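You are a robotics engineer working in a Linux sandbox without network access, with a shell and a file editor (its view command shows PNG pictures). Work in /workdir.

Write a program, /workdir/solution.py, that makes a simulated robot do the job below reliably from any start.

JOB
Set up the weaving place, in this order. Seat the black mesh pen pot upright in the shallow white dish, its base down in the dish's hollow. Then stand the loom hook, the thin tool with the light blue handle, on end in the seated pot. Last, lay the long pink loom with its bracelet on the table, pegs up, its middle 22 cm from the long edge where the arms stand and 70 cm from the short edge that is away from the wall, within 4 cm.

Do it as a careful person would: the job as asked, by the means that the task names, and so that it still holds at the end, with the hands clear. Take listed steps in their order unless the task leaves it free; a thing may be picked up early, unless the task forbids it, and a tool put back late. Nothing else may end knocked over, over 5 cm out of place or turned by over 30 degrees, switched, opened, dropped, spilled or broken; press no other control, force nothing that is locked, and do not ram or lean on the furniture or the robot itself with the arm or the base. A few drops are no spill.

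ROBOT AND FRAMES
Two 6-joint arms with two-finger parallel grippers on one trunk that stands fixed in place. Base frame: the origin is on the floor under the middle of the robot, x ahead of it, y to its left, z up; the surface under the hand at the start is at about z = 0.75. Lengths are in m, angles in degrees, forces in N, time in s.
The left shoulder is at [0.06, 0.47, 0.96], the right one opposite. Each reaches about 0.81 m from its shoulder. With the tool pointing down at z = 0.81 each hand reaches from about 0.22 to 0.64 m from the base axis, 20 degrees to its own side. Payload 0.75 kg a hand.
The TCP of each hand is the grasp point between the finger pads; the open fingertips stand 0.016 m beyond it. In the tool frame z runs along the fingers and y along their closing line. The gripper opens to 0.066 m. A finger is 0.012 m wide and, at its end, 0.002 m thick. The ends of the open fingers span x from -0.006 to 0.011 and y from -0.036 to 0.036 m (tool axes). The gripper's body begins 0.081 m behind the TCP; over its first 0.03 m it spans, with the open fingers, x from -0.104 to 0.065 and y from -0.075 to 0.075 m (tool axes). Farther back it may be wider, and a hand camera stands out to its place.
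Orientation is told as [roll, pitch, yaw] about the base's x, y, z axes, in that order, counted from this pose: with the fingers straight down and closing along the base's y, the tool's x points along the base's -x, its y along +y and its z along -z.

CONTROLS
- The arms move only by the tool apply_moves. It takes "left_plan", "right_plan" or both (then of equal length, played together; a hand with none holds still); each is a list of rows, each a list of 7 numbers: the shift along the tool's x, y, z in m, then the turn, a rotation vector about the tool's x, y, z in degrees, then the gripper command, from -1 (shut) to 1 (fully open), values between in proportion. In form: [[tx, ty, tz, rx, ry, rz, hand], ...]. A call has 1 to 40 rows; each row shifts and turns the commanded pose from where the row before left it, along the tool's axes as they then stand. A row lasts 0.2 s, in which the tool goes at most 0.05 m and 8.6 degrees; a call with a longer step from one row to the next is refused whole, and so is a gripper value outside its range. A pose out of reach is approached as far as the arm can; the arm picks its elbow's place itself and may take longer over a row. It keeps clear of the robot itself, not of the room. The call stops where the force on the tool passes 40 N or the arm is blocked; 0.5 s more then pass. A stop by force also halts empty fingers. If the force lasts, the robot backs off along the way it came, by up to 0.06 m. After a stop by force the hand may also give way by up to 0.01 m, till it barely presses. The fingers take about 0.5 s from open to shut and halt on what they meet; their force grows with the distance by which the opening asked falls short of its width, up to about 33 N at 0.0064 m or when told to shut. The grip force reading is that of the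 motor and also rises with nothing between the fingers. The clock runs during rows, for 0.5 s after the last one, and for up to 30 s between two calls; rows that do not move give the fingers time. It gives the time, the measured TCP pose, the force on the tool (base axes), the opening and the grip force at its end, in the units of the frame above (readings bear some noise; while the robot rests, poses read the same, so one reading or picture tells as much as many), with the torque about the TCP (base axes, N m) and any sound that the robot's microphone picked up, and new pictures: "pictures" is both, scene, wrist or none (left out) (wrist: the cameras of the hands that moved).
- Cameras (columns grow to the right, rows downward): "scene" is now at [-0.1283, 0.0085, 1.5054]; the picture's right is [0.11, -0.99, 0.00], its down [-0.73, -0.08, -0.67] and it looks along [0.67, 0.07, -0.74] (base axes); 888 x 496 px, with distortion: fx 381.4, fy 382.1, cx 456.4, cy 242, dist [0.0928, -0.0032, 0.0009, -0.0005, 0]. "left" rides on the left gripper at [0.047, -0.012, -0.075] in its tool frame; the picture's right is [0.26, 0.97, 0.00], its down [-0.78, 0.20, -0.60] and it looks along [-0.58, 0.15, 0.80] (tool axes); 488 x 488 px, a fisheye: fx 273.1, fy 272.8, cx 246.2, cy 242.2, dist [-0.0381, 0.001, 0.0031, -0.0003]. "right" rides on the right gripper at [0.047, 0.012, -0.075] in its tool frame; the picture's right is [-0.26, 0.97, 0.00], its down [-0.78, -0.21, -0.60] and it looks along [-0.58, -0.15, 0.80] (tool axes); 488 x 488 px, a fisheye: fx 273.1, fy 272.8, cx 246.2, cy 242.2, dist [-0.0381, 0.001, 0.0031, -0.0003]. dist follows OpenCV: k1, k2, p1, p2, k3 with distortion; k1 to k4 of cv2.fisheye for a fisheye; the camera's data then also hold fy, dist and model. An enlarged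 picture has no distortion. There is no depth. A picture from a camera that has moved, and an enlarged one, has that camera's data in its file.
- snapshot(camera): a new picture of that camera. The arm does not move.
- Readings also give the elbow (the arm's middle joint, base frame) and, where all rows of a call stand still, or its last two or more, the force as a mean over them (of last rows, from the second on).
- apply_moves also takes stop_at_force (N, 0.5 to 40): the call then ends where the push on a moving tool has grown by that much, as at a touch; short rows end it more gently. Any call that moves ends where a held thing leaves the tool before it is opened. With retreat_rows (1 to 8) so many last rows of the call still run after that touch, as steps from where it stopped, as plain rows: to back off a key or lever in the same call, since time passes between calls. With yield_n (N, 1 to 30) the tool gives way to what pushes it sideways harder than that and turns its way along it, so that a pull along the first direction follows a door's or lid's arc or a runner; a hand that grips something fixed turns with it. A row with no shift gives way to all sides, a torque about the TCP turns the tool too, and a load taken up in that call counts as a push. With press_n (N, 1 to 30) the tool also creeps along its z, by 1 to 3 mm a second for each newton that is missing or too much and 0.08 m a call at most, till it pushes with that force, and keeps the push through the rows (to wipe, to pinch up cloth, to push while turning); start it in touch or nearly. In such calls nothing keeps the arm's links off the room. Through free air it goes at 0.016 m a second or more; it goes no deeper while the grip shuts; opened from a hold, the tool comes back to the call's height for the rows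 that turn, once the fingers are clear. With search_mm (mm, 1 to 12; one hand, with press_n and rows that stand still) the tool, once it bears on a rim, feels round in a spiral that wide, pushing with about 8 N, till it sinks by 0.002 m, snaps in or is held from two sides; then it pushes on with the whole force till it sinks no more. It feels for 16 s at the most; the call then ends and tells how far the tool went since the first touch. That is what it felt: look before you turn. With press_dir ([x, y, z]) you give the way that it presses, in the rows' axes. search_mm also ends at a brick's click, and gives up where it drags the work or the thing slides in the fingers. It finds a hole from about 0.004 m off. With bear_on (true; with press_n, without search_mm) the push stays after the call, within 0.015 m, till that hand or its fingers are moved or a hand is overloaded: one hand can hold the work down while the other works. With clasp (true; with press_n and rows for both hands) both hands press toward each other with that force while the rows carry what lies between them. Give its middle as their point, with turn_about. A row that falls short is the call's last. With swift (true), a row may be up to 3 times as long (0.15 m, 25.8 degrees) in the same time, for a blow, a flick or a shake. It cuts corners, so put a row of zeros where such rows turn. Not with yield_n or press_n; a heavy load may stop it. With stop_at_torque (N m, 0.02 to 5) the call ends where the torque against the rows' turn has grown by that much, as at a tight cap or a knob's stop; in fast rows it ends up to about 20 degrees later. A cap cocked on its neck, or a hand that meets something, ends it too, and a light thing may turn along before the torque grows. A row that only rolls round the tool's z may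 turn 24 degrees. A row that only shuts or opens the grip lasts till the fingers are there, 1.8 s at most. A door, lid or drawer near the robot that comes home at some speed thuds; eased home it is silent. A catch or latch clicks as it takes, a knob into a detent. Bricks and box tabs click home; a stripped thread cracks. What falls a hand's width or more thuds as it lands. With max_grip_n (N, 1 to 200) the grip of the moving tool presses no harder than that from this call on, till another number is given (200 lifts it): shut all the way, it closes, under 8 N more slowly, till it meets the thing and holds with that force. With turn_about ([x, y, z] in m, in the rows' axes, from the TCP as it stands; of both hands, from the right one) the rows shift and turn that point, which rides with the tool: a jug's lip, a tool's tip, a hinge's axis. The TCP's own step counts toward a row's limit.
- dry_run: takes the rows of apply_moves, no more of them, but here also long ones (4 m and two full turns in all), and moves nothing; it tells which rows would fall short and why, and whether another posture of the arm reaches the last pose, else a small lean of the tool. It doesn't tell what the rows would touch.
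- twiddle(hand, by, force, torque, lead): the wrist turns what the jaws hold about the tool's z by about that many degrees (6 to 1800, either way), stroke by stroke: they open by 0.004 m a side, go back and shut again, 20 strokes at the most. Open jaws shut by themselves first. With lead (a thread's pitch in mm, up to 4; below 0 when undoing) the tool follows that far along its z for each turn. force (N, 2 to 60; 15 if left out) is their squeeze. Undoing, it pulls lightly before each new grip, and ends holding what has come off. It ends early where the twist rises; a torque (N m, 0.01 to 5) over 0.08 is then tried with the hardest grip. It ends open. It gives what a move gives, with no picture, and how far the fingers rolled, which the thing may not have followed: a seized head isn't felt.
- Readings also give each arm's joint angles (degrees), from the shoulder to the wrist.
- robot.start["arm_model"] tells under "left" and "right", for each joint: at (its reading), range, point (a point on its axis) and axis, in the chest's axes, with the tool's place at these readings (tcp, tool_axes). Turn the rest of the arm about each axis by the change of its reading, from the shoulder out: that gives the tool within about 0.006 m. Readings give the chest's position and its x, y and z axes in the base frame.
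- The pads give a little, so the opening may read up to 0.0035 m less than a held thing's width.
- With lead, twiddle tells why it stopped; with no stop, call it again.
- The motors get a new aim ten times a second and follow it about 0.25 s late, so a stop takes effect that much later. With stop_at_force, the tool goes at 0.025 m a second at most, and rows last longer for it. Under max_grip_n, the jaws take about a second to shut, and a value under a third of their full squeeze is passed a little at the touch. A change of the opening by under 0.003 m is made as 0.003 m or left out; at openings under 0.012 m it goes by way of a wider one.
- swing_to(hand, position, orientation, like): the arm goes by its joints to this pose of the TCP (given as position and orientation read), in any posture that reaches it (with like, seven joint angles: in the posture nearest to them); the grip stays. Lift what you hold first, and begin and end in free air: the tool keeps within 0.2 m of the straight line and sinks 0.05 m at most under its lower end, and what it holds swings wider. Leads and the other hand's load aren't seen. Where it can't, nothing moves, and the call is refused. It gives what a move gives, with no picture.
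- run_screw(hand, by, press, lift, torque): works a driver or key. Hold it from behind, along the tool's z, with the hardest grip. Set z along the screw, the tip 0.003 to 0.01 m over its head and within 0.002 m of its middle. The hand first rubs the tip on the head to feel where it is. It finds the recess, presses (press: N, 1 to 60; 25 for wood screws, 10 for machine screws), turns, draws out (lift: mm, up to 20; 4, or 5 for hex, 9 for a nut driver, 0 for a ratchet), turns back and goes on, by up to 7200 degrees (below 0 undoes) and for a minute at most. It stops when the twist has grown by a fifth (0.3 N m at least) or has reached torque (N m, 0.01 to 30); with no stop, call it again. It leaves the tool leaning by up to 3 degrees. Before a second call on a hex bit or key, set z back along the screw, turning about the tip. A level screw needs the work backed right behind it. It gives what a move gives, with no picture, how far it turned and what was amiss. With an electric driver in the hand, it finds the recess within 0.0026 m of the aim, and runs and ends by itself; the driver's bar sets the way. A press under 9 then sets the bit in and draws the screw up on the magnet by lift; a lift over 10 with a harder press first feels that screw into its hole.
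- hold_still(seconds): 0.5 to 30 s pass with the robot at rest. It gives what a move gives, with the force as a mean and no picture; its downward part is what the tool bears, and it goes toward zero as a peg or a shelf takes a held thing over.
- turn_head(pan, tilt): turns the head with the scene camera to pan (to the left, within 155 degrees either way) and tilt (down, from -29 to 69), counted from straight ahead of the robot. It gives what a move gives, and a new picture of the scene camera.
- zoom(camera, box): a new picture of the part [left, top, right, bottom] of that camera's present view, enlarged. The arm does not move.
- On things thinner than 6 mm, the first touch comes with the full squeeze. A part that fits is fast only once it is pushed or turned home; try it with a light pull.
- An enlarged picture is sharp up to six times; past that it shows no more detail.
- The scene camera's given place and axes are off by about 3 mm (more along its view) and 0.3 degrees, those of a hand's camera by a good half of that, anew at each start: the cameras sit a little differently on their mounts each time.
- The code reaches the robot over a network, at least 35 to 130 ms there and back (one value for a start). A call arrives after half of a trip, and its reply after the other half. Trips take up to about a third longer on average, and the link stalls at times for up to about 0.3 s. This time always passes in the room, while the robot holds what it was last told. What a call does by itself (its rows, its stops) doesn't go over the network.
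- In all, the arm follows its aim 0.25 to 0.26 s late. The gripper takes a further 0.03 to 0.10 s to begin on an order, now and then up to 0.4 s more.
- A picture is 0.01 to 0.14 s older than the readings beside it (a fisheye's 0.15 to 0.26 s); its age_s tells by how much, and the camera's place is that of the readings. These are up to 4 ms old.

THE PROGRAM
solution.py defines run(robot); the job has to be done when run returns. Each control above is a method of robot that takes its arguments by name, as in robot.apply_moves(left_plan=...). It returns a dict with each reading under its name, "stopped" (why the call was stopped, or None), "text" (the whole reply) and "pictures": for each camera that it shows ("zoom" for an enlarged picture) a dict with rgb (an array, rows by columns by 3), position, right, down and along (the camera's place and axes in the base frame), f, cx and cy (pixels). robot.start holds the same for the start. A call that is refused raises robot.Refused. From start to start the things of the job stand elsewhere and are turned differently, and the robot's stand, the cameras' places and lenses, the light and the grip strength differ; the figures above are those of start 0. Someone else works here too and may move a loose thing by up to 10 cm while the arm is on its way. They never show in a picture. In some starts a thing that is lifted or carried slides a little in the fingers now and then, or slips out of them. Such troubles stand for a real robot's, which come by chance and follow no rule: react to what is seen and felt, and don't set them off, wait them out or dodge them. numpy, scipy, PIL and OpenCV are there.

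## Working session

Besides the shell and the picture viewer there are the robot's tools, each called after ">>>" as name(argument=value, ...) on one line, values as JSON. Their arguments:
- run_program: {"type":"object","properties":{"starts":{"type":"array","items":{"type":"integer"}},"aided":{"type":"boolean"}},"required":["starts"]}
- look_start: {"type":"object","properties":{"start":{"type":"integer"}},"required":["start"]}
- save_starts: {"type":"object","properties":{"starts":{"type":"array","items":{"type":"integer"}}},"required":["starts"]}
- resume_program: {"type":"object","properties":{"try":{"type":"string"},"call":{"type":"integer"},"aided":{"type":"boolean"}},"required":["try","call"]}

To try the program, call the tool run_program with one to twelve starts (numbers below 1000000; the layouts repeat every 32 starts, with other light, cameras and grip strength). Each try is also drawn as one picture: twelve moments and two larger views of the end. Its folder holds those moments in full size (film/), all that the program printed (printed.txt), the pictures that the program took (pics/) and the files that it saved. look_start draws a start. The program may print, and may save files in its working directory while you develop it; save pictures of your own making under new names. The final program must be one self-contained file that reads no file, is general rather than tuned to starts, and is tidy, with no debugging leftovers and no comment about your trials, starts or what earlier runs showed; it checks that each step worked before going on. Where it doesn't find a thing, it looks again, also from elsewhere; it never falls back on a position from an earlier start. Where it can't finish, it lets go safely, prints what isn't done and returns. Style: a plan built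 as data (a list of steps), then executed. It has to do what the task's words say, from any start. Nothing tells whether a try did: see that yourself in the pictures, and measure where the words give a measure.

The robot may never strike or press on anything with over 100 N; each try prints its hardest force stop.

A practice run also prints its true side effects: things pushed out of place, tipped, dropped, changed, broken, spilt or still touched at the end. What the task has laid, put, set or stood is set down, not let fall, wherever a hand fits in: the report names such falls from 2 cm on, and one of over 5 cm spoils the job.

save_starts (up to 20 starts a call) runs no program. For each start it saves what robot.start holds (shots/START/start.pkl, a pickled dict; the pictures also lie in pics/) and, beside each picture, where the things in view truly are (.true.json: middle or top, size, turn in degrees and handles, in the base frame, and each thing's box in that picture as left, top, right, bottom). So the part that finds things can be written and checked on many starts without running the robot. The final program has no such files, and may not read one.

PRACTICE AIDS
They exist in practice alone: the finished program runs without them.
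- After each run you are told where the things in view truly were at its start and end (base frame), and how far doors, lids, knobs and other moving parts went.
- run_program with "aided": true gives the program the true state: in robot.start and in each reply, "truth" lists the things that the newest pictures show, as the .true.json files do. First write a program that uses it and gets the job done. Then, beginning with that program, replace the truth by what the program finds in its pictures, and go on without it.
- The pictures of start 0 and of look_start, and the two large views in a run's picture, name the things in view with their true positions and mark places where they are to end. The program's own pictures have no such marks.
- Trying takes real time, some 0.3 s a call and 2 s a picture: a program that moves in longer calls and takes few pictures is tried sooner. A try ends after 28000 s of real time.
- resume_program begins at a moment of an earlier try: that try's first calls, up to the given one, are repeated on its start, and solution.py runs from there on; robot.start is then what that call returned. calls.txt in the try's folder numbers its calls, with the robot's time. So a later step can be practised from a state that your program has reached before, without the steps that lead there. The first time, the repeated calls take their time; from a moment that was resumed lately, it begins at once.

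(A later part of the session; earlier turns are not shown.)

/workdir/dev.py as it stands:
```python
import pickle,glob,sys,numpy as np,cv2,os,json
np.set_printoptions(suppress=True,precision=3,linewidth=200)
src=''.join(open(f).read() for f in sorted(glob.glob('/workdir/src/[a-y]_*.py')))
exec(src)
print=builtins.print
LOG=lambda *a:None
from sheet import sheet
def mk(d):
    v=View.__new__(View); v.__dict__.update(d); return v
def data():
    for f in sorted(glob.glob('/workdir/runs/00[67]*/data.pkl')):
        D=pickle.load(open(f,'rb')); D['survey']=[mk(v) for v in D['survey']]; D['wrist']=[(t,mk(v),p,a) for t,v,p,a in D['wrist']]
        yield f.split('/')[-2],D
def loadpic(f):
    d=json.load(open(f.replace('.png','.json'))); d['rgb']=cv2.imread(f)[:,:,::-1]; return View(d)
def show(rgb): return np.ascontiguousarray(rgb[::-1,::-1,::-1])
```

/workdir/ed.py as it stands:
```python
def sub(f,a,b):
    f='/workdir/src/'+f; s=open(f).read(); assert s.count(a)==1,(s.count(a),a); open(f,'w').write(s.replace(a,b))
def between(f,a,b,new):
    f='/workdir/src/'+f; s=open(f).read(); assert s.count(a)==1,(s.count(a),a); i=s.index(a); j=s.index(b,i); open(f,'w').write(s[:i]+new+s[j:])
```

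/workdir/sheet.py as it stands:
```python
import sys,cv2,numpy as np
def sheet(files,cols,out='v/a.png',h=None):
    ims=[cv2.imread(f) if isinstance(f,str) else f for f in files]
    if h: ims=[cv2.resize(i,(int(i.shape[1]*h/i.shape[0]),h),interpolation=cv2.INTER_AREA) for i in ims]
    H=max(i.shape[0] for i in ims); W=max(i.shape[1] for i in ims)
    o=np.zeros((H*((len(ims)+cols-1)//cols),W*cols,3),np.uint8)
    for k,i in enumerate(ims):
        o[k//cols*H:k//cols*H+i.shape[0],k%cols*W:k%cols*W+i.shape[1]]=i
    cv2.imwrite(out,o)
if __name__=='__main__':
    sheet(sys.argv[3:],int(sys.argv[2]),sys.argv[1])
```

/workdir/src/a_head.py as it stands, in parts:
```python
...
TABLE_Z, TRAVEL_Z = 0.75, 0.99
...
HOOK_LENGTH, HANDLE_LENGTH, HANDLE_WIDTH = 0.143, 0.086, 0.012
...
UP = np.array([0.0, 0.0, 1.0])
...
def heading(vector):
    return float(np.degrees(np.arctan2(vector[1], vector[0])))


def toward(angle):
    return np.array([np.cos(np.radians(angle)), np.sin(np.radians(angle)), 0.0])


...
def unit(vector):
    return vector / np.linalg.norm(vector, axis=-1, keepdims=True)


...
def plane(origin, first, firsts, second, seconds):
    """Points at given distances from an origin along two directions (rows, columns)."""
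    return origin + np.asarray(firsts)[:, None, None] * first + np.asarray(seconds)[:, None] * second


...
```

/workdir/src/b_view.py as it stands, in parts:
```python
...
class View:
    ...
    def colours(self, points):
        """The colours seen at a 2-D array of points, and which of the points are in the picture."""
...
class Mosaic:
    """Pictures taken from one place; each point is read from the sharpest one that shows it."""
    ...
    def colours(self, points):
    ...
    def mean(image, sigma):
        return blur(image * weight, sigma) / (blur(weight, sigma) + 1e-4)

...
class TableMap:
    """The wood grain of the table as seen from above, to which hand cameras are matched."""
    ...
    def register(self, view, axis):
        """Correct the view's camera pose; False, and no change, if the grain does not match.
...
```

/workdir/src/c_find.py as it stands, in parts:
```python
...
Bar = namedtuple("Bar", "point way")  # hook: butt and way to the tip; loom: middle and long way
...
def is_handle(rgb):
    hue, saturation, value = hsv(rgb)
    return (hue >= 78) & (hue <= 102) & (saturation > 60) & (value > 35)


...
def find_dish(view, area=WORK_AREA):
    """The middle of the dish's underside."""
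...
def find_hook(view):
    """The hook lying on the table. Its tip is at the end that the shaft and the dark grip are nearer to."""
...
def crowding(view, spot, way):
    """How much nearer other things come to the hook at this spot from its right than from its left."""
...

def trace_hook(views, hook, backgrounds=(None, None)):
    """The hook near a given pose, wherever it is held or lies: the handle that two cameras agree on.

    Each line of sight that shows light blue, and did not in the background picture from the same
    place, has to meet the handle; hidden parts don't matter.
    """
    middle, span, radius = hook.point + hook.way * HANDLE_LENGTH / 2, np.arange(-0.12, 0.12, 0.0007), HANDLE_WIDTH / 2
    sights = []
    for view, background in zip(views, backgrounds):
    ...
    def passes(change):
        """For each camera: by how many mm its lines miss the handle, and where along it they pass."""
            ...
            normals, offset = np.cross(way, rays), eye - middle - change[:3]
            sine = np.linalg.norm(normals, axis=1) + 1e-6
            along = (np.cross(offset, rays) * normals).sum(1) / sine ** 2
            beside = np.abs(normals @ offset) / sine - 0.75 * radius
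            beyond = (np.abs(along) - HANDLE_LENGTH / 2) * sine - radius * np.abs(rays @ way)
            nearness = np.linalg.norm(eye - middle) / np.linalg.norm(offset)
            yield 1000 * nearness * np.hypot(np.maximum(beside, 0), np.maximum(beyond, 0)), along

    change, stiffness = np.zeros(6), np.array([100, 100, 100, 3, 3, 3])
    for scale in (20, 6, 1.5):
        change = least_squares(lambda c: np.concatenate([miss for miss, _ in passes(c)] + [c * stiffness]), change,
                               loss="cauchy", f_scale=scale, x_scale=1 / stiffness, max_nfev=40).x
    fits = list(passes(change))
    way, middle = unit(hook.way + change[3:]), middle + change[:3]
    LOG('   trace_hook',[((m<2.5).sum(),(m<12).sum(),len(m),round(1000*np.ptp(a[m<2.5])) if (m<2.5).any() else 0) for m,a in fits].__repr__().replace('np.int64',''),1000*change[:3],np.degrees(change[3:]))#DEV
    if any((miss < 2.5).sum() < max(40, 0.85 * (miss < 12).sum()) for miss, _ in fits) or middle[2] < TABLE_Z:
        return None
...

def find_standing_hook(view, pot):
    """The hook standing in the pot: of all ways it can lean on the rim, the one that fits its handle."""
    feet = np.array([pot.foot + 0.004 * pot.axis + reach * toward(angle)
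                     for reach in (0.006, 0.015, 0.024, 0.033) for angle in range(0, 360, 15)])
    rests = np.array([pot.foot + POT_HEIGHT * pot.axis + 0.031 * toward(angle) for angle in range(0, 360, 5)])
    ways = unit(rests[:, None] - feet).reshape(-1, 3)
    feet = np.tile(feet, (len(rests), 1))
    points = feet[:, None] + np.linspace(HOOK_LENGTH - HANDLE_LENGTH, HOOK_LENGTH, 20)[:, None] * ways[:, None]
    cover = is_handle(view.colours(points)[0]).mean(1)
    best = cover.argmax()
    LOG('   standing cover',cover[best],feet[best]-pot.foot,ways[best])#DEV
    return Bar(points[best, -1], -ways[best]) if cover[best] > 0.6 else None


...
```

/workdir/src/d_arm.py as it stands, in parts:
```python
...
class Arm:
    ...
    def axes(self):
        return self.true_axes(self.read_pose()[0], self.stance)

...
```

View /workdir/v/a.png

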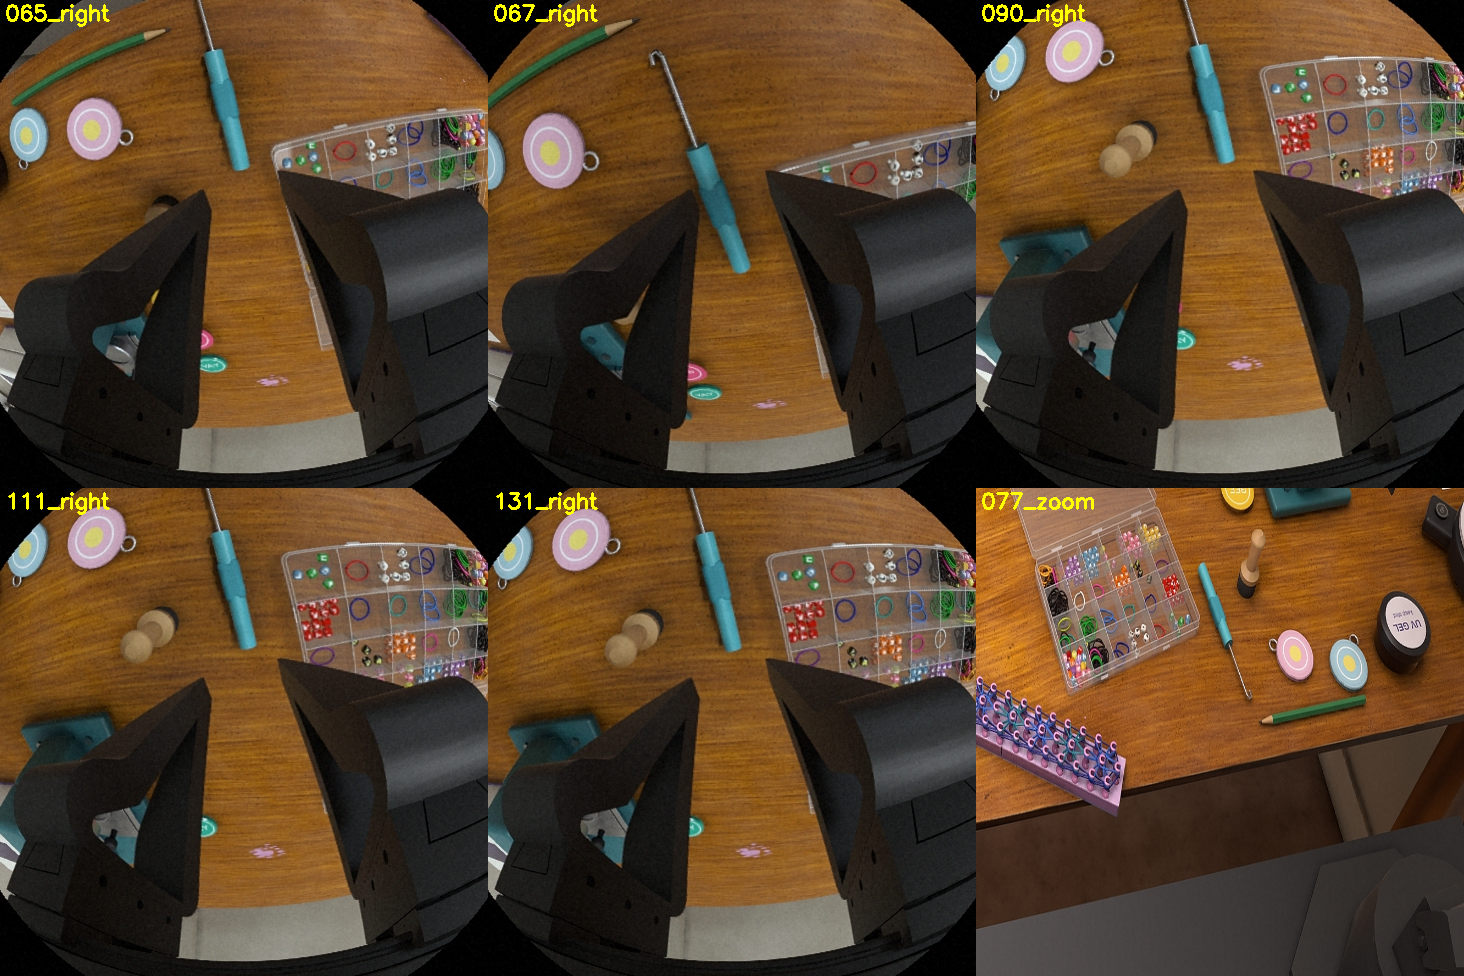

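```bash
cd /workdir && cat > t40.py <<'EOF'
exec(open('dev.py').read())
LOG=lambda *a:print(*a)
d='runs/027_start225/pics/'
ims=[]
for sc,looks in ((76,(87,90)),(97,(108,111)),(118,(129,131))):
    m=Mosaic([loadpic(d+f'{sc:03d}_scene.png')]+[loadpic(d+f'{sc+k:03d}_zoom.png') for k in (1,2,3,4)])
    T=TableMap(m); hook=find_hook(m); print(hook)
    v=loadpic(d+f'{looks[1]:03d}_right.png'); print(T.register(v,v.axes[:,2]))
    print(trace_hook([m,v],hook))
    middle=hook.point+hook.way*HANDLE_LENGTH/2; span=np.arange(-0.12,0.12,0.0007)
    col=[]
    for view in (m,v):
        ahead=unit(middle-view.position); across=unit(np.cross(ahead,[0.01,0,1]))
        rgb=view.colours(plane(middle,across,span,np.cross(ahead,across),span))[0]
        mask=cv2.morphologyEx(is_handle(rgb).astype(np.uint8),cv2.MORPH_OPEN,np.ones((6,6)))
        im=rgb[...,::-1].copy(); im[mask>0]=(0,0,255); col.append(im)
    ims.append(np.vstack(col))
cv2.imwrite('v/a.png',np.hstack(ims))
EOF
python t40.py
```

```text
   hook votes -20.63583803674479 -19.062049084703037 0.0896677533248219
Bar(point=array([ 0.503, -0.434,  0.756]), way=array([-0.993, -0.116,  0.   ]))
True
   trace_hook [((108), (248), 1148, 22), ((313), (487), 723, 94)] [  4.278 -30.671  91.3  ] [38.001 32.892 -5.493]
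None
   hook votes -20.625734922109828 -19.04105942048736 0.08901007398361671
Bar(point=array([ 0.505, -0.435,  0.756]), way=array([-0.993, -0.114,  0.   ]))
True
   trace_hook [((108), (246), 1087, 23), ((365), (548), 779, 93)] [  4.306 -29.721  93.816] [15.306 63.126 -9.529]
None
   hook votes -20.630469937779605 -19.04861064332554 0.08837038101684827
Bar(point=array([ 0.504, -0.435,  0.756]), way=array([-0.993, -0.115,  0.   ]))
True
   trace_hook [((115), (261), 1117, 24), ((385), (567), 791, 94)] [  2.474 -29.157  94.686] [37.527 33.77  -4.139]
None
```

View /workdir/v/a.png

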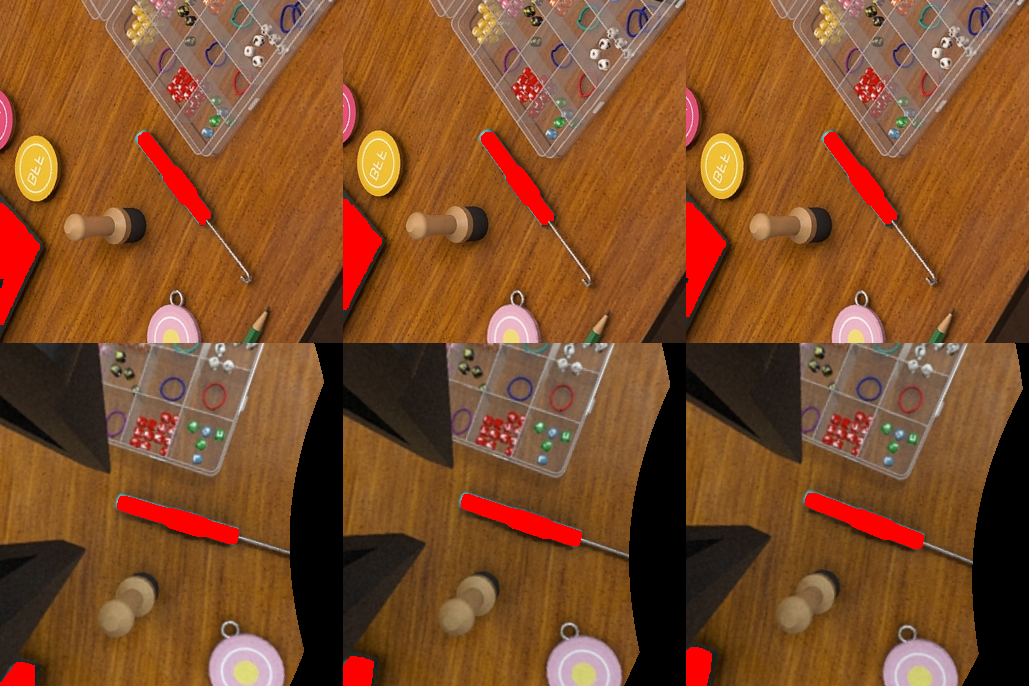

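```bash
cd /workdir && python - <<'EOF'
exec(open('/workdir/ed.py').read())
between('c_find.py',"    change, stiffness = np.zeros(6), np.array([100, 100, 100, 3, 3, 3])","def find_standing_hook",'''    # The wide search follows a hook that has swung; the narrow one is not misled by other blue things.
    stiffness = np.array([100, 100, 100, 3, 3, 3])
    for scales in ((20, 6, 1.5), (3, 1.5)):
        change = np.zeros(6)
        for scale in scales:
            change = least_squares(lambda c: np.concatenate([miss for miss, _ in passes(c)] + [c * stiffness]), change,
                                   loss="cauchy", f_scale=scale, x_scale=1 / stiffness, max_nfev=40).x
        fits, way, centre = list(passes(change)), unit(hook.way + change[3:]), middle + change[:3]
        LOG('   trace_hook',[((m<2.5).sum(),(m<12).sum(),len(m),round(1000*np.ptp(a[m<2.5])) if (m<2.5).any() else 0) for m,a in fits].__repr__().replace('np.int64',''),1000*change[:3],np.degrees(change[3:]))#DEV
        if centre[2] < TABLE_Z or any((miss < 2.5).sum() < max(40, 0.85 * (miss < 12).sum()) for miss, _ in fits):
            continue
        if np.ptp(np.concatenate([along[miss < 2.5] for miss, along in fits])) > 0.85 * HANDLE_LENGTH:
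            return Bar(centre - way * HANDLE_LENGTH / 2, way)
    return None


''')
EOF
python t40.py; for s in 224 3006 3033; do ls runs/027_start$s/pics | grep -v json | tr '\n' ' ' | sed 's/.png//g' | cut -c300-1250; echo; done
```

```text
   hook votes -20.63583803674479 -19.062049084703037 0.0896677533248219
Bar(point=array([ 0.503, -0.434,  0.756]), way=array([-0.993, -0.116,  0.   ]))
True
   trace_hook [((108), (248), 1148, 22), ((313), (487), 723, 94)] [  4.278 -30.671  91.3  ] [38.001 32.892 -5.493]
   trace_hook [((459), (466), 1148, 88), ((548), (555), 723, 88)] [-3.044 -2.522 -0.076] [ 0.219 -0.937 -2.303]
Bar(point=array([ 0.5  , -0.436,  0.758]), way=array([-0.99 , -0.133, -0.04 ]))
   hook votes -20.625734922109828 -19.04105942048736 0.08901007398361671
Bar(point=array([ 0.505, -0.435,  0.756]), way=array([-0.993, -0.114,  0.   ]))
True
   trace_hook [((108), (246), 1087, 23), ((365), (548), 779, 93)] [  4.306 -29.721  93.816] [15.306 63.126 -9.529]
   trace_hook [((465), (471), 1087, 87), ((560), (564), 779, 88)] [-3.557 -2.558 -0.123] [ 0.313 -1.045 -3.147]
Bar(point=array([ 0.501, -0.437,  0.758]), way=array([-0.99 , -0.133, -0.055]))
   hook votes -20.630469937779605 -19.04861064332554 0.08837038101684827
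Bar(point=array([ 0.504, -0.435,  0.756]), way=array([-0.993, -0.115,  0.   ]))
True
   trace_hook [((115), (261), 1117, 24), ((385), (567), 791, 94)] [  2.474 -29.157  94.686] [37.527 33.77  -4.139]
   trace_hook [((457), (464), 1117, 85), ((550), (555), 791, 88)] [-3.781 -2.636 -0.129] [ 0.348 -1.131 -3.336]
Bar(point=array([ 0.5  , -0.437,  0.758]), way=array([-0.989, -0.135, -0.058]))
ht 068_right 082_scene 084_scene 085_zoom 086_zoom 087_zoom 088_zoom 089_zoom 090_zoom 093_left 095_right 098_right 100_right 116_left 117_zoom 118_zoom 121_left 122_zoom 124_left 125_zoom 135_scene 137_scene 138_zoom 139_zoom 140_zoom 141_zoom 142_zoom 143_zoom 145_right 148_right 150_right 161_right 171_scene 173_scene 174_zoom 175_zoom 176_zoom 177_zoom 178_zoom 179_zoom 

oom 072_scene 074_scene 075_zoom 076_zoom 077_zoom 078_zoom 079_zoom 080_zoom 083_left 086_right 088_right 091_right 106_left 107_zoom 121_scene 123_scene 124_zoom 125_zoom 126_zoom 127_zoom 128_zoom 129_zoom 131_left 134_right 136_right 138_right 154_left 155_zoom 156_zoom 158_left 159_zoom 161_left 162_zoom 172_scene 174_scene 175_zoom 176_zoom 177_zoom 178_zoom 179_zoom 180_zoom 182_right 184_right 187_right 198_right 207_scene 209_scene 210_zoom 211_zoom 212_zoom 213_zoom 214_zoom 215_zoom 

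_right 082_left 083_zoom 084_zoom 087_left 088_zoom 090_left 091_zoom 108_scene 110_scene 111_zoom 112_zoom 113_zoom 114_zoom 115_zoom 116_zoom 118_left 121_right 124_right 126_right 140_left 141_zoom 142_zoom 144_left 145_zoom 148_left 149_zoom 159_scene 161_scene 162_zoom 163_zoom 164_zoom 165_zoom 166_zoom 167_zoom 169_right 171_right 174_right 185_right 194_scene 196_scene 197_zoom 198_zoom 199_zoom 200_zoom 201_zoom 202_zoom 
```

```bash
cd /workdir && ls runs/027_start224/pics | grep right.png | tr '\n' ' '; python - <<'EOF'
import cv2,numpy as np,glob
R=sorted(glob.glob('runs/027_start224/pics/*_right.png'))
R=[r for r in R if 55<int(r.split('/')[-1][:3])<101]
names=[R[1],R[2],R[4],R[5]]+['runs/027_start3006/pics/'+n+'.png' for n in('106_left','107_zoom')]+['runs/027_start3033/pics/'+n+'.png' for n in('090_left','091_zoom')]
ims=[cv2.resize(cv2.imread(n),(360,360)) for n in names]
for im,n in zip(ims,names): cv2.putText(im,n.split('start')[1].replace('/pics',''),(5,20),0,0.6,(0,255,255),2)
cv2.imwrite('v/a.png',np.vstack([np.hstack(ims[:4]),np.hstack(ims[4:])]))
EOF
```

```text
000_right.png 013_right.png 015_right.png 019_right.png 027_right.png 033_right.png 036_right.png 063_right.png 065_right.png 068_right.png 095_right.png 098_right.png 100_right.png 145_right.png 148_right.png 150_right.png 161_right.png 
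```

View /workdir/v/a.png

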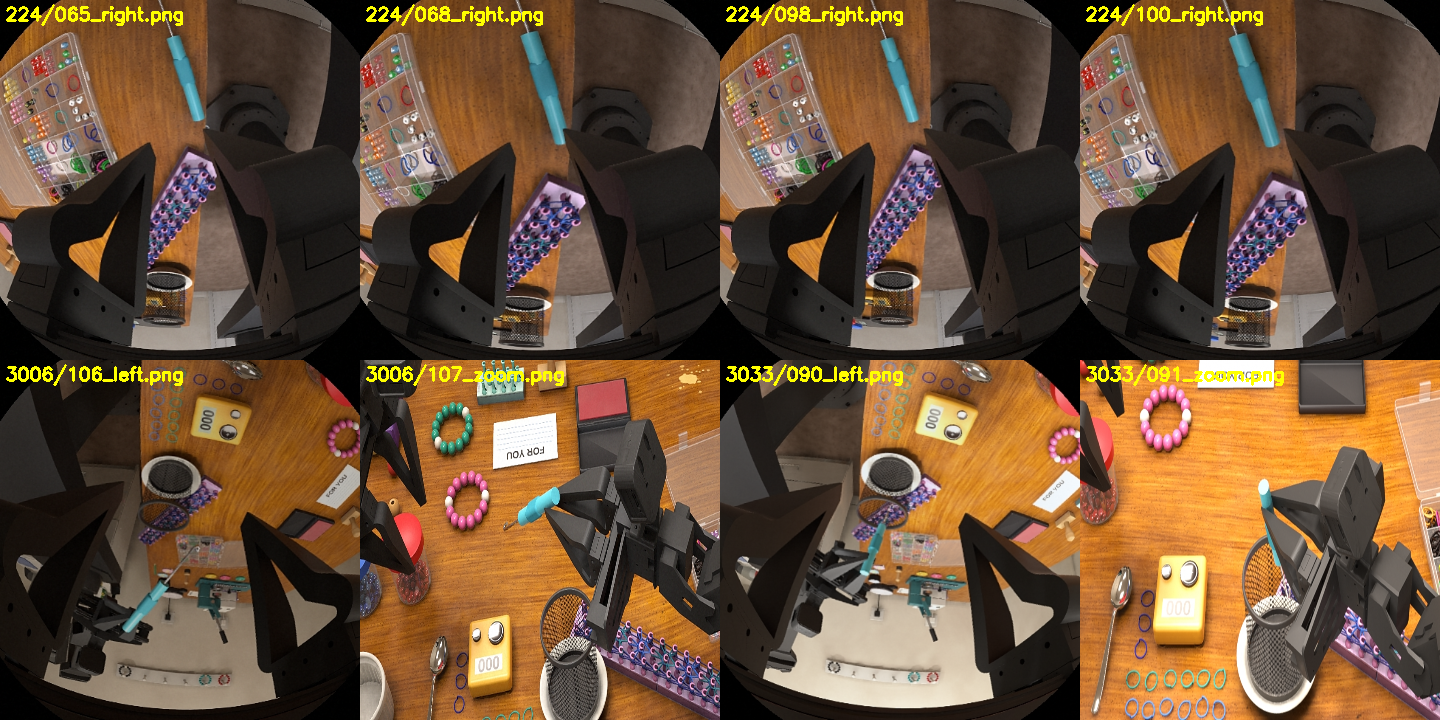

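```bash
cd /workdir && cat > t41.py <<'EOF'
exec(open('dev.py').read())
LOG=lambda *a:print(*a)
def mosaic(d,sc): return Mosaic([loadpic(d+f'{sc:03d}_scene.png')]+[loadpic(d+f'{sc+k:03d}_zoom.png') for k in (1,2,3,4)])
d='runs/027_start224/pics/'
scs=[int(f.split('/')[-1][:3]) for f in sorted(glob.glob(d+'*_scene.png'))]; print(scs)
for sc,looks in (([s for s in scs if s<63][-1],(65,68)),(84,(98,100))):
    m=mosaic(d,sc); T=TableMap(m); hook=find_hook(m); print(hook)
    for l in looks:
        v=loadpic(d+f'{l:03d}_right.png'); print(T.register(v,v.axes[:,2]))
        hook=trace_hook([m,v],hook); print(hook,'crowding',crowding(m,hook.point+0.02*hook.way,hook.way))
print()
for d,sc,bg,ls in (('runs/027_start3033/pics/',None,None,(82,87,90)),('runs/027_start3006/pics/',None,None,(106,))):
    scs=[int(f.split('/')[-1][:3]) for f in sorted(glob.glob(d+'*_scene.png'))]; sc=[s for s in scs if s<ls[0]][-1]
    bg=[int(f.split('/')[-1][:3]) for f in sorted(glob.glob(d+'*_left.png'))]; bg=[b for b in bg if b>sc][0]
    m=mosaic(d,sc); T=TableMap(m); b=loadpic(d+f'{bg:03d}_left.png'); T.register(b,b.axes[:,2])
    for l in ls:
        v=loadpic(d+f'{l:03d}_left.png'); T.register(v,v.axes[:,2]); z=loadpic(d+f'{l+1:03d}_zoom.png')
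        dish=find_dish(m); aside=toward(heading(dish-np.array([0.06,-0.47,0]))+90); way=unit(-UP-0.2*aside)
        tipz={82:0.153,87:0.133,90:0.069,106:0.153}[l]
        guess=Bar(dish+tipz*UP-HOOK_LENGTH*way,way); print(l,guess); print('  ->',trace_hook([z,v],guess,[m,b]))
EOF
python t41.py 2>&1 | grep -v "dish fits"
```

```text
[0, 3, 5, 49, 51, 82, 84, 135, 137, 171, 173]
   hook votes -19.566524269383653 -20.911937246808517 0.08995571660313717
Bar(point=array([ 0.309, -0.293,  0.756]), way=array([ 0.292, -0.956,  0.   ]))
True
   trace_hook [((486), (492), 492, 90), ((531), (531), 531, 89)] [-1.593 -2.08  -3.21 ] [-0.538 -0.147  0.814]
Bar(point=array([ 0.308, -0.295,  0.752]), way=array([ 0.283, -0.959,  0.014])) crowding 0.010000000000000002
True
   trace_hook [((495), (504), 504, 89), ((539), (541), 541, 90)] [0.09  0.097 0.058] [-0.317 -0.079  0.529]
Bar(point=array([ 0.308, -0.295,  0.752]), way=array([ 0.277, -0.96 ,  0.023])) crowding 0.010000000000000002
   hook votes -19.580146714153983 -20.939971691739267 0.08944306393745062
Bar(point=array([ 0.319, -0.289,  0.756]), way=array([ 0.266, -0.964,  0.   ]))
True
   trace_hook [((490), (495), 507, 90), ((526), (527), 527, 88)] [-1.829 -1.731 -2.604] [-0.382 -0.1    0.331]
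Bar(point=array([ 0.318, -0.29 ,  0.753]), way=array([ 0.259, -0.966,  0.006])) crowding 0.0
True
   trace_hook [((494), (502), 514, 89), ((548), (552), 552, 89)] [ 0.14  -0.082 -0.167] [-0.263 -0.065  0.355]
Bar(point=array([ 0.318, -0.29 ,  0.753]), way=array([ 0.254, -0.967,  0.012])) crowding 0.0

82 Bar(point=array([0.394, 0.045, 1.043]), way=array([ 0.159, -0.114, -0.981]))
   trace_hook [((138), (138), 138, 86), ((422), (422), 422, 85)] [ 32.739 -28.459  -6.636] [ 0.003 -0.188  0.023]
  -> Bar(point=array([0.427, 0.016, 1.037]), way=array([ 0.16 , -0.117, -0.98 ]))
87 Bar(point=array([0.394, 0.045, 1.023]), way=array([ 0.159, -0.114, -0.981]))
   trace_hook [((99), (99), 99, 85), ((507), (514), 514, 86)] [0.862 0.975 0.508] [ 0.647 -0.121  0.127]
  -> Bar(point=array([0.394, 0.046, 1.024]), way=array([ 0.171, -0.116, -0.978]))
90 Bar(point=array([0.394, 0.045, 0.959]), way=array([ 0.159, -0.114, -0.981]))
   trace_hook [((61), (61), 61, 17), ((374), (374), 374, 79)] [11.951 -4.512 -4.015] [0.52  6.386 0.073]
  -> Bar(point=array([0.405, 0.035, 0.955]), way=array([ 0.17 , -0.003, -0.986]))
106 Bar(point=array([0.345, 0.041, 1.043]), way=array([ 0.167, -0.104, -0.981]))
   trace_hook [((155), (296), 315, 52), ((457), (507), 507, 103)] [13.821 10.518  1.076] [  5.519 -17.794  29.312]
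   trace_hook [((155), (296), 315, 52), ((456), (507), 507, 103)] [13.82  10.509  1.075] [  5.521 -17.795  29.308]
  -> None
```

```bash
cd /workdir && cat > t42.py <<'EOF'
exec(open('dev.py').read())
def mosaic(d,sc): return Mosaic([loadpic(d+f'{sc:03d}_scene.png')]+[loadpic(d+f'{sc+k:03d}_zoom.png') for k in (1,2,3,4)])
d='runs/027_start3033/pics/'; l=90
scs=[int(f.split('/')[-1][:3]) for f in sorted(glob.glob(d+'*_scene.png'))]; sc=[s for s in scs if s<l][-1]
bg=[int(f.split('/')[-1][:3]) for f in sorted(glob.glob(d+'*_left.png'))]; bg=[b for b in bg if b>sc][0]
m=mosaic(d,sc); T=TableMap(m); b=loadpic(d+f'{bg:03d}_left.png'); print(T.register(b,b.axes[:,2]))
v=loadpic(d+f'{l:03d}_left.png'); print(T.register(v,v.axes[:,2])); z=loadpic(d+f'{l+1:03d}_zoom.png')
LOG=lambda *a:print(*a)
r=np.random.default_rng(0)
for k in range(8):
    way=unit(np.array([0.17,-0.11,-0.98])+r.normal(0,0.03,3)); g=Bar(np.array([0.402,0.037,0.956])+r.normal(0,0.004,3),way)
    print('  ->',trace_hook([z,v],g,[m,b]) is not None)
EOF
python t42.py
```

```text
True
True
   trace_hook [((65), (65), 65, 18), ((393), (395), 395, 81)] [ 2.362  4.27  -1.524] [-0.901  4.35  -0.321]
  -> True
   trace_hook [((61), (61), 61, 12), ((394), (395), 395, 101)] [ 5.366 32.95  24.234] [-11.673   4.594  55.898]
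  -> True
   trace_hook [((68), (68), 68, 20), ((396), (398), 398, 81)] [9.141 3.751 1.434] [3.775 3.946 0.452]
  -> True
   trace_hook [((67), (67), 67, 20), ((389), (390), 390, 82)] [-3.01   2.675 -1.475] [-1.152  1.339 -0.246]
  -> True
   trace_hook [((64), (64), 64, 19), ((392), (392), 392, 82)] [ 5.828  3.256 -1.322] [-1.512  3.073 -0.367]
  -> True
   trace_hook [((64), (64), 64, 17), ((386), (388), 388, 78)] [ 2.542  3.285 -1.882] [1.594 8.045 0.459]
  -> True
   trace_hook [((73), (73), 73, 85), ((392), (392), 392, 84)] [-2.396  5.378 -6.019] [ 0.195  1.011 -0.07 ]
  -> True
   trace_hook [((61), (61), 61, 17), ((360), (360), 360, 81)] [ 2.627 -4.569 -8.083] [-2.503  3.292 -0.51 ]
  -> True
```

```bash
cd /workdir && cat > t43.py <<'EOF'
# collect held-hook cases with backgrounds
exec(open('dev.py').read())
from multiprocessing import Pool
def num(f): return int(f.split('/')[-1][:3])
def work(run):
    out=[]
    try: C=pickle.load(open(run+'/cases.pkl','rb'))
    except Exception: return out
    C=[c for c in C if isinstance(c[2],tuple)]
    d=run+'/pics/'; wr=sorted(glob.glob(d+'*_left.png')+glob.glob(d+'*_right.png')); scs=[num(f) for f in sorted(glob.glob(d+'*_scene.png'))]
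    W={f:cv2.imread(f)[:,:,::-1] for f in wr}; cache={}
    for z,v,exp,seen in C:
        f=min(W,key=lambda f:np.abs(W[f][::8,::8].astype(int)-v['rgb'][::8,::8]).mean())
        sc=[s for s in scs if s<num(f) and all(os.path.exists(d+f'{s+k:03d}_zoom.png') for k in (1,2,3,4))][-1]
        if sc not in cache:
            m=Mosaic([loadpic(d+f'{sc:03d}_scene.png')]+[loadpic(d+f'{sc+k:03d}_zoom.png') for k in (1,2,3,4)])
            bf=[g for g in wr if num(g)>sc and g[-8:]==f[-8:]][0]; b=loadpic(bf); TableMap(m).register(b,b.axes[:,2])
            cache[sc]=([x.__dict__ for x in m.views],b.__dict__)
        out.append((f,z,v,exp,seen,cache[sc]))
    return out
runs=sorted(glob.glob('runs/01[5-7]_start*')+glob.glob('runs/02[023]_start*'))
with Pool(os.cpu_count()) as p: R=[c for r in p.map(work,runs) for c in r]
pickle.dump(R,open('/tmp/hookcases.pkl','wb')); print(len(runs),len(R),os.cpu_count())
EOF
time python t43.py
```

```text
35 108 2
real	0m59.320s
user	1m1.460s
sys	0m8.485s
```

```bash
cd /workdir && cat > t44.py <<'EOF'
exec(open('dev.py').read())
import inspect
from multiprocessing import Pool
R=pickle.load(open('/tmp/hookcases.pkl','rb'))
base=src[src.index('def trace_hook'):src.index('def find_standing_hook')]
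V={}
for name,n,order in (('now',1,0),('narrow1st',1,1),('x10',10,0),('x30',30,0),('x100',100,0)):
    s=base.replace('+ [c * stiffness]','+ %d * [c * stiffness]'%n)
    if order: s=s.replace('((20, 6, 1.5), (3, 1.5))','((3, 1.5), (20, 6, 1.5))')
    g=dict(globals()); exec(s,g); V[name]=g['trace_hook']
def work(i):
    f,z,v,exp,seen,(m,b)=R[i]; z,v,b=mk(z),mk(v),mk(b); m=Mosaic([mk(x) for x in m]); r=np.random.default_rng(i); out=[]
    for k in range(3):
        g=Bar(exp[0]+(k>0)*r.normal(0,0.004,3),unit(exp[1]+(k>0)*r.normal(0,0.04,3)))
        out.append([ (lambda h:np.r_[h.point+HOOK_LENGTH*h.way,h.way] if h else np.full(6,np.nan))(fn([z,v],g,[m,b])) for fn in V.values()])
    return out
with Pool(2) as p: O=np.array(p.map(work,range(len(R))))
pickle.dump(O,open('/tmp/O.pkl','wb'))
ref=np.array([np.r_[c[4][0]+HOOK_LENGTH*c[4][1],c[4][1]] if c[4] else np.full(6,np.nan) for c in R])
for j,name in enumerate(V):
    e=1000*np.linalg.norm(O[:,:,j,:3]-ref[:,None,:3],axis=-1)
    print(name,'none',np.isnan(O[:,:,j,0]).sum(),'tip dev pct50/90/99/max',np.nanpercentile(e,[50,90,99,100]).round(1))
e=1000*np.linalg.norm(O[...,:3]-ref[:,None,None,:3],axis=-1)
for i in range(len(R)):
    if np.isnan(e[i]).any() or np.nanmax(e[i])>12: print(R[i][0][5:],'swing',np.degrees(np.arccos(ref[i,3:]@R[i][3][1])).round(),e[i].T.round().tolist())
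EOF
time python t44.py
```

```text
now none 0 tip dev pct50/90/99/max [0.5 1.3 2.2 6.3]
narrow1st none 0 tip dev pct50/90/99/max [0.5 1.3 2.2 6.3]
x10 none 0 tip dev pct50/90/99/max [0.7 2.2 4.9 6. ]
x30 none 0 tip dev pct50/90/99/max [0.9 2.9 5.4 5.6]
x100 none 0 tip dev pct50/90/99/max [1.5 4.  6.4 7.7]
real	3m19.275s
user	5m2.922s
sys	1m9.896s
```

```bash
cd /workdir && ls && wc -l src/*.py && grep -n "def trace_hook" -A 75 src/c_find.py
```

```text
build.sh
dev.py
ed.py
final_018.py
final_019.py
final_021.py
final_024.py
final_026.py
lint.py
new.pkl
old.pkl
pics
runs
sheet.py
shots
solution.py
src
src_013
start0
summ.py
t1.py
t10.py
t11.py
t12.py
t13.py
t14.py
t15.py
t16.py
t17.py
t18.py
t2.py
t3.py
t30.py
t31.py
t32.py
t33.py
t34.py
t35.py
t36.py
t37.py
t38.py
t4.py
t40.py
t41.py
t42.py
t43.py
t44.py
t5.py
t6.py
t7.py
t8.py
t9.py
v
vis.py
   79 src/a_head.py
   12 src/a_zdev.py
  171 src/b_view.py
  346 src/c_find.py
  244 src/d_arm.py
  392 src/e_job.py
   47 src/z_collect.py
 1291 total
214:def trace_hook(views, hook, backgrounds=(None, None)):
215-    """The hook near a given pose, wherever it is held or lies: the handle that two cameras agree on.
216-
217-    Each line of sight that shows light blue, and did not in the background picture from the same
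218-    place, has to meet the handle; hidden parts don't matter.
219-    """
220-    middle, span, radius = hook.point + hook.way * HANDLE_LENGTH / 2, np.arange(-0.12, 0.12, 0.0007), HANDLE_WIDTH / 2
221-    sights = []
222-    for view, background in zip(views, backgrounds):
223-        ahead = unit(middle - view.position)
224-        across = unit(np.cross(ahead, [0.01, 0, 1]))
225-        points = plane(middle, across, span, np.cross(ahead, across), span)
226-        mask = cv2.morphologyEx(is_handle(view.colours(points)[0]).astype(np.uint8), cv2.MORPH_OPEN, np.ones((6, 6)))
227-        if background is not None:
228-            mask &= shrink(~is_handle(background.colours(points)[0]), 7)
229-        sights.append((view.position, unit(points[::2, ::2][mask[::2, ::2] > 0] - view.position)))
230-
231-    def passes(change):
232-        """For each camera: by how many mm its lines miss the handle, and where along it they pass."""
233-        way = unit(hook.way + change[3:])
234-        for eye, rays in sights:
235-            normals, offset = np.cross(way, rays), eye - middle - change[:3]
236-            sine = np.linalg.norm(normals, axis=1) + 1e-6
237-            along = (np.cross(offset, rays) * normals).sum(1) / sine ** 2
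238-            beside = np.abs(normals @ offset) / sine - 0.75 * radius
239-            beyond = (np.abs(along) - HANDLE_LENGTH / 2) * sine - radius * np.abs(rays @ way)
240-            nearness = np.linalg.norm(eye - middle) / np.linalg.norm(offset)
241-            yield 1000 * nearness * np.hypot(np.maximum(beside, 0), np.maximum(beyond, 0)), along
242-
243-    # The wide search follows a hook that has swung; the narrow one is not misled by other blue things.
244-    stiffness = np.array([100, 100, 100, 3, 3, 3])
245-    for scales in ((20, 6, 1.5), (3, 1.5)):
246-        change = np.zeros(6)
247-        for scale in scales:
248-            change = least_squares(lambda c: np.concatenate([miss for miss, _ in passes(c)] + [c * stiffness]), change,
249-                                   loss="cauchy", f_scale=scale, x_scale=1 / stiffness, max_nfev=40).x
250-        fits, way, centre = list(passes(change)), unit(hook.way + change[3:]), middle + change[:3]
251-        LOG('   trace_hook',[((m<2.5).sum(),(m<12).sum(),len(m),round(1000*np.ptp(a[m<2.5])) if (m<2.5).any() else 0) for m,a in fits].__repr__().replace('np.int64',''),1000*change[:3],np.degrees(change[3:]))#DEV
252-        if centre[2] < TABLE_Z or any((miss < 2.5).sum() < max(40, 0.85 * (miss < 12).sum()) for miss, _ in fits):
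253-            continue
254-        if np.ptp(np.concatenate([along[miss < 2.5] for miss, along in fits])) > 0.85 * HANDLE_LENGTH:
255-            return Bar(centre - way * HANDLE_LENGTH / 2, way)
256-    return None
257-
258-
259-def find_standing_hook(view, pot):
260-    """The hook standing in the pot: of all ways it can lean on the rim, the one that fits its handle."""
261-    feet = np.array([pot.foot + 0.004 * pot.axis + reach * toward(angle)
262-                     for reach in (0.006, 0.015, 0.024, 0.033) for angle in range(0, 360, 15)])
263-    rests = np.array([pot.foot + POT_HEIGHT * pot.axis + 0.031 * toward(angle) for angle in range(0, 360, 5)])
264-    ways = unit(rests[:, None] - feet).reshape(-1, 3)
265-    feet = np.tile(feet, (len(rests), 1))
266-    points = feet[:, None] + np.linspace(HOOK_LENGTH - HANDLE_LENGTH, HOOK_LENGTH, 20)[:, None] * ways[:, None]
267-    cover = is_handle(view.colours(points)[0]).mean(1)
268-    best = cover.argmax()
269-    LOG('   standing cover',cover[best],feet[best]-pot.foot,ways[best])#DEV
270-    return Bar(points[best, -1], -ways[best]) if cover[best] > 0.6 else None
271-
272-
273-def trace_loom(view, loom):
274-    """The loom near a given pose, by the middle line of its outline against the wood."""
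275-    along, across, side = np.arange(-200, 201) / 1000, np.arange(-45, 46) / 1000, np.cross(UP, loom.way)
276-    rgb, _ = view.colours(plane(at_height(loom.point, TABLE_Z + 0.013), loom.way, along, side, across))
277-    solid = cv2.morphologyEx((~is_wood(rgb)).astype(np.uint8), cv2.MORPH_CLOSE, np.ones((25, 3)))
278-    width, pink, within = solid.sum(1), is_loom(rgb).sum(1) > 20, np.abs(along) < LOOM_LENGTH / 2 - 0.012
279-    clean = within & pink & (width > 40) & (width < 68) & ~solid[:, [0, -1]].any(1)
280-    LOG('   trace_loom',clean.sum(),(within & (width < 20)).sum(),(pink & (np.abs(along) > 0.19)).sum())#DEV
281-    if clean.sum() < 30 or (within & (width < 20)).sum() > 5 or (pink & (np.abs(along) > 0.19)).sum() > 5:
282-        return None
283-    slope, offset = theilslopes((solid @ across)[clean] / width[clean], along[clean], method="joint")[:2]
284-    return Bar(loom.point + offset * side, unit(loom.way + slope * side))
285-
286-
287-def find_loom(view):
288-    """The loom lying on the table."""
289-    step = 0.003
```

```bash
cd /workdir && cat t40.py && echo ------- && cat t42.py && echo ------- && cat t44.py && echo ---- && cat build.sh ed.py lint.py
```

```text
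exec(open('dev.py').read())
LOG=lambda *a:print(*a)
d='runs/027_start225/pics/'
ims=[]
for sc,looks in ((76,(87,90)),(97,(108,111)),(118,(129,131))):
    m=Mosaic([loadpic(d+f'{sc:03d}_scene.png')]+[loadpic(d+f'{sc+k:03d}_zoom.png') for k in (1,2,3,4)])
    T=TableMap(m); hook=find_hook(m); print(hook)
    v=loadpic(d+f'{looks[1]:03d}_right.png'); print(T.register(v,v.axes[:,2]))
    print(trace_hook([m,v],hook))
    middle=hook.point+hook.way*HANDLE_LENGTH/2; span=np.arange(-0.12,0.12,0.0007)
    col=[]
    for view in (m,v):
        ahead=unit(middle-view.position); across=unit(np.cross(ahead,[0.01,0,1]))
        rgb=view.colours(plane(middle,across,span,np.cross(ahead,across),span))[0]
        mask=cv2.morphologyEx(is_handle(rgb).astype(np.uint8),cv2.MORPH_OPEN,np.ones((6,6)))
        im=rgb[...,::-1].copy(); im[mask>0]=(0,0,255); col.append(im)
    ims.append(np.vstack(col))
cv2.imwrite('v/a.png',np.hstack(ims))
-------
exec(open('dev.py').read())
def mosaic(d,sc): return Mosaic([loadpic(d+f'{sc:03d}_scene.png')]+[loadpic(d+f'{sc+k:03d}_zoom.png') for k in (1,2,3,4)])
d='runs/027_start3033/pics/'; l=90
scs=[int(f.split('/')[-1][:3]) for f in sorted(glob.glob(d+'*_scene.png'))]; sc=[s for s in scs if s<l][-1]
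bg=[int(f.split('/')[-1][:3]) for f in sorted(glob.glob(d+'*_left.png'))]; bg=[b for b in bg if b>sc][0]
m=mosaic(d,sc); T=TableMap(m); b=loadpic(d+f'{bg:03d}_left.png'); print(T.register(b,b.axes[:,2]))
v=loadpic(d+f'{l:03d}_left.png'); print(T.register(v,v.axes[:,2])); z=loadpic(d+f'{l+1:03d}_zoom.png')
LOG=lambda *a:print(*a)
r=np.random.default_rng(0)
for k in range(8):
    way=unit(np.array([0.17,-0.11,-0.98])+r.normal(0,0.03,3)); g=Bar(np.array([0.402,0.037,0.956])+r.normal(0,0.004,3),way)
    print('  ->',trace_hook([z,v],g,[m,b]) is not None)
-------
exec(open('dev.py').read())
import inspect
from multiprocessing import Pool
R=pickle.load(open('/tmp/hookcases.pkl','rb'))
base=src[src.index('def trace_hook'):src.index('def find_standing_hook')]
V={}
for name,n,order in (('now',1,0),('narrow1st',1,1),('x10',10,0),('x30',30,0),('x100',100,0)):
    s=base.replace('+ [c * stiffness]','+ %d * [c * stiffness]'%n)
    if order: s=s.replace('((20, 6, 1.5), (3, 1.5))','((3, 1.5), (20, 6, 1.5))')
    g=dict(globals()); exec(s,g); V[name]=g['trace_hook']
def work(i):
    f,z,v,exp,seen,(m,b)=R[i]; z,v,b=mk(z),mk(v),mk(b); m=Mosaic([mk(x) for x in m]); r=np.random.default_rng(i); out=[]
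    for k in range(3):
        g=Bar(exp[0]+(k>0)*r.normal(0,0.004,3),unit(exp[1]+(k>0)*r.normal(0,0.04,3)))
        out.append([ (lambda h:np.r_[h.point+HOOK_LENGTH*h.way,h.way] if h else np.full(6,np.nan))(fn([z,v],g,[m,b])) for fn in V.values()])
    return out
with Pool(2) as p: O=np.array(p.map(work,range(len(R))))
pickle.dump(O,open('/tmp/O.pkl','wb'))
ref=np.array([np.r_[c[4][0]+HOOK_LENGTH*c[4][1],c[4][1]] if c[4] else np.full(6,np.nan) for c in R])
for j,name in enumerate(V):
    e=1000*np.linalg.norm(O[:,:,j,:3]-ref[:,None,:3],axis=-1)
    print(name,'none',np.isnan(O[:,:,j,0]).sum(),'tip dev pct50/90/99/max',np.nanpercentile(e,[50,90,99,100]).round(1))
e=1000*np.linalg.norm(O[...,:3]-ref[:,None,None,:3],axis=-1)
for i in range(len(R)):
    if np.isnan(e[i]).any() or np.nanmax(e[i])>12: print(R[i][0][5:],'swing',np.degrees(np.arccos(ref[i,3:]@R[i][3][1])).round(),e[i].T.round().tolist())
----
#!/bin/bash
cd /workdir
if [ "$1" = final ]; then cat $(ls src/[a-y]_*.py | LC_ALL=C sort) | grep -v '#DEV' > solution.py; else cat $(ls src/[a-y]_*.py | LC_ALL=C sort) > solution.py; fi
python -c "import ast;ast.parse(open('/workdir/solution.py').read())" && wc -l solution.py
def sub(f,a,b):
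    f='/workdir/src/'+f; s=open(f).read(); assert s.count(a)==1,(s.count(a),a); open(f,'w').write(s.replace(a,b))
def between(f,a,b,new):
    f='/workdir/src/'+f; s=open(f).read(); assert s.count(a)==1,(s.count(a),a); i=s.index(a); j=s.index(b,i); open(f,'w').write(s[:i]+new+s[j:])
import ast,re,collections
s=open('solution.py').read(); t=ast.parse(s)
for i,l in enumerate(s.split('\n'),1):
    if len(l)>120: print('long',i,len(l))
    if re.search(r'DEV|LOG|truth|TRUTH|open\(|debug',l): print('left',i,l)
loads=collections.Counter(n.id for n in ast.walk(t) if isinstance(n,ast.Name) and isinstance(n.ctx,ast.Load))
attrs=collections.Counter(n.attr for n in ast.walk(t) if isinstance(n,ast.Attribute) and isinstance(n.ctx,ast.Load))
for n in ast.walk(t):
    if isinstance(n,(ast.FunctionDef,ast.ClassDef)) and not loads[n.name] and not attrs[n.name] and not n.name.startswith('__'): print('unused def',n.name)
    if isinstance(n,ast.Attribute) and isinstance(n.ctx,ast.Store) and not attrs[n.attr]: print('unused attr',n.attr)
    if isinstance(n,ast.Name) and isinstance(n.ctx,ast.Store) and not loads[n.id] and not attrs[n.id] and n.id!='_': print('unused name',n.id,n.lineno)
    if isinstance(n,ast.FunctionDef):
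        used={m.id for m in ast.walk(n) if isinstance(m,ast.Name) and isinstance(m.ctx,ast.Load)}
        for a in n.args.args:
            if a.arg not in used and a.arg!='self': print('unused arg',n.name,a.arg)
        for m in ast.walk(n):
            if isinstance(m,ast.Name) and isinstance(m.ctx,ast.Store) and m.id not in used and m.id!='_': print('unused local',n.name,m.id)
    if isinstance(n,(ast.Import,ast.ImportFrom)):
        for a in n.names:
            if not loads[a.asname or a.name]: print('unused import',a.name)
```

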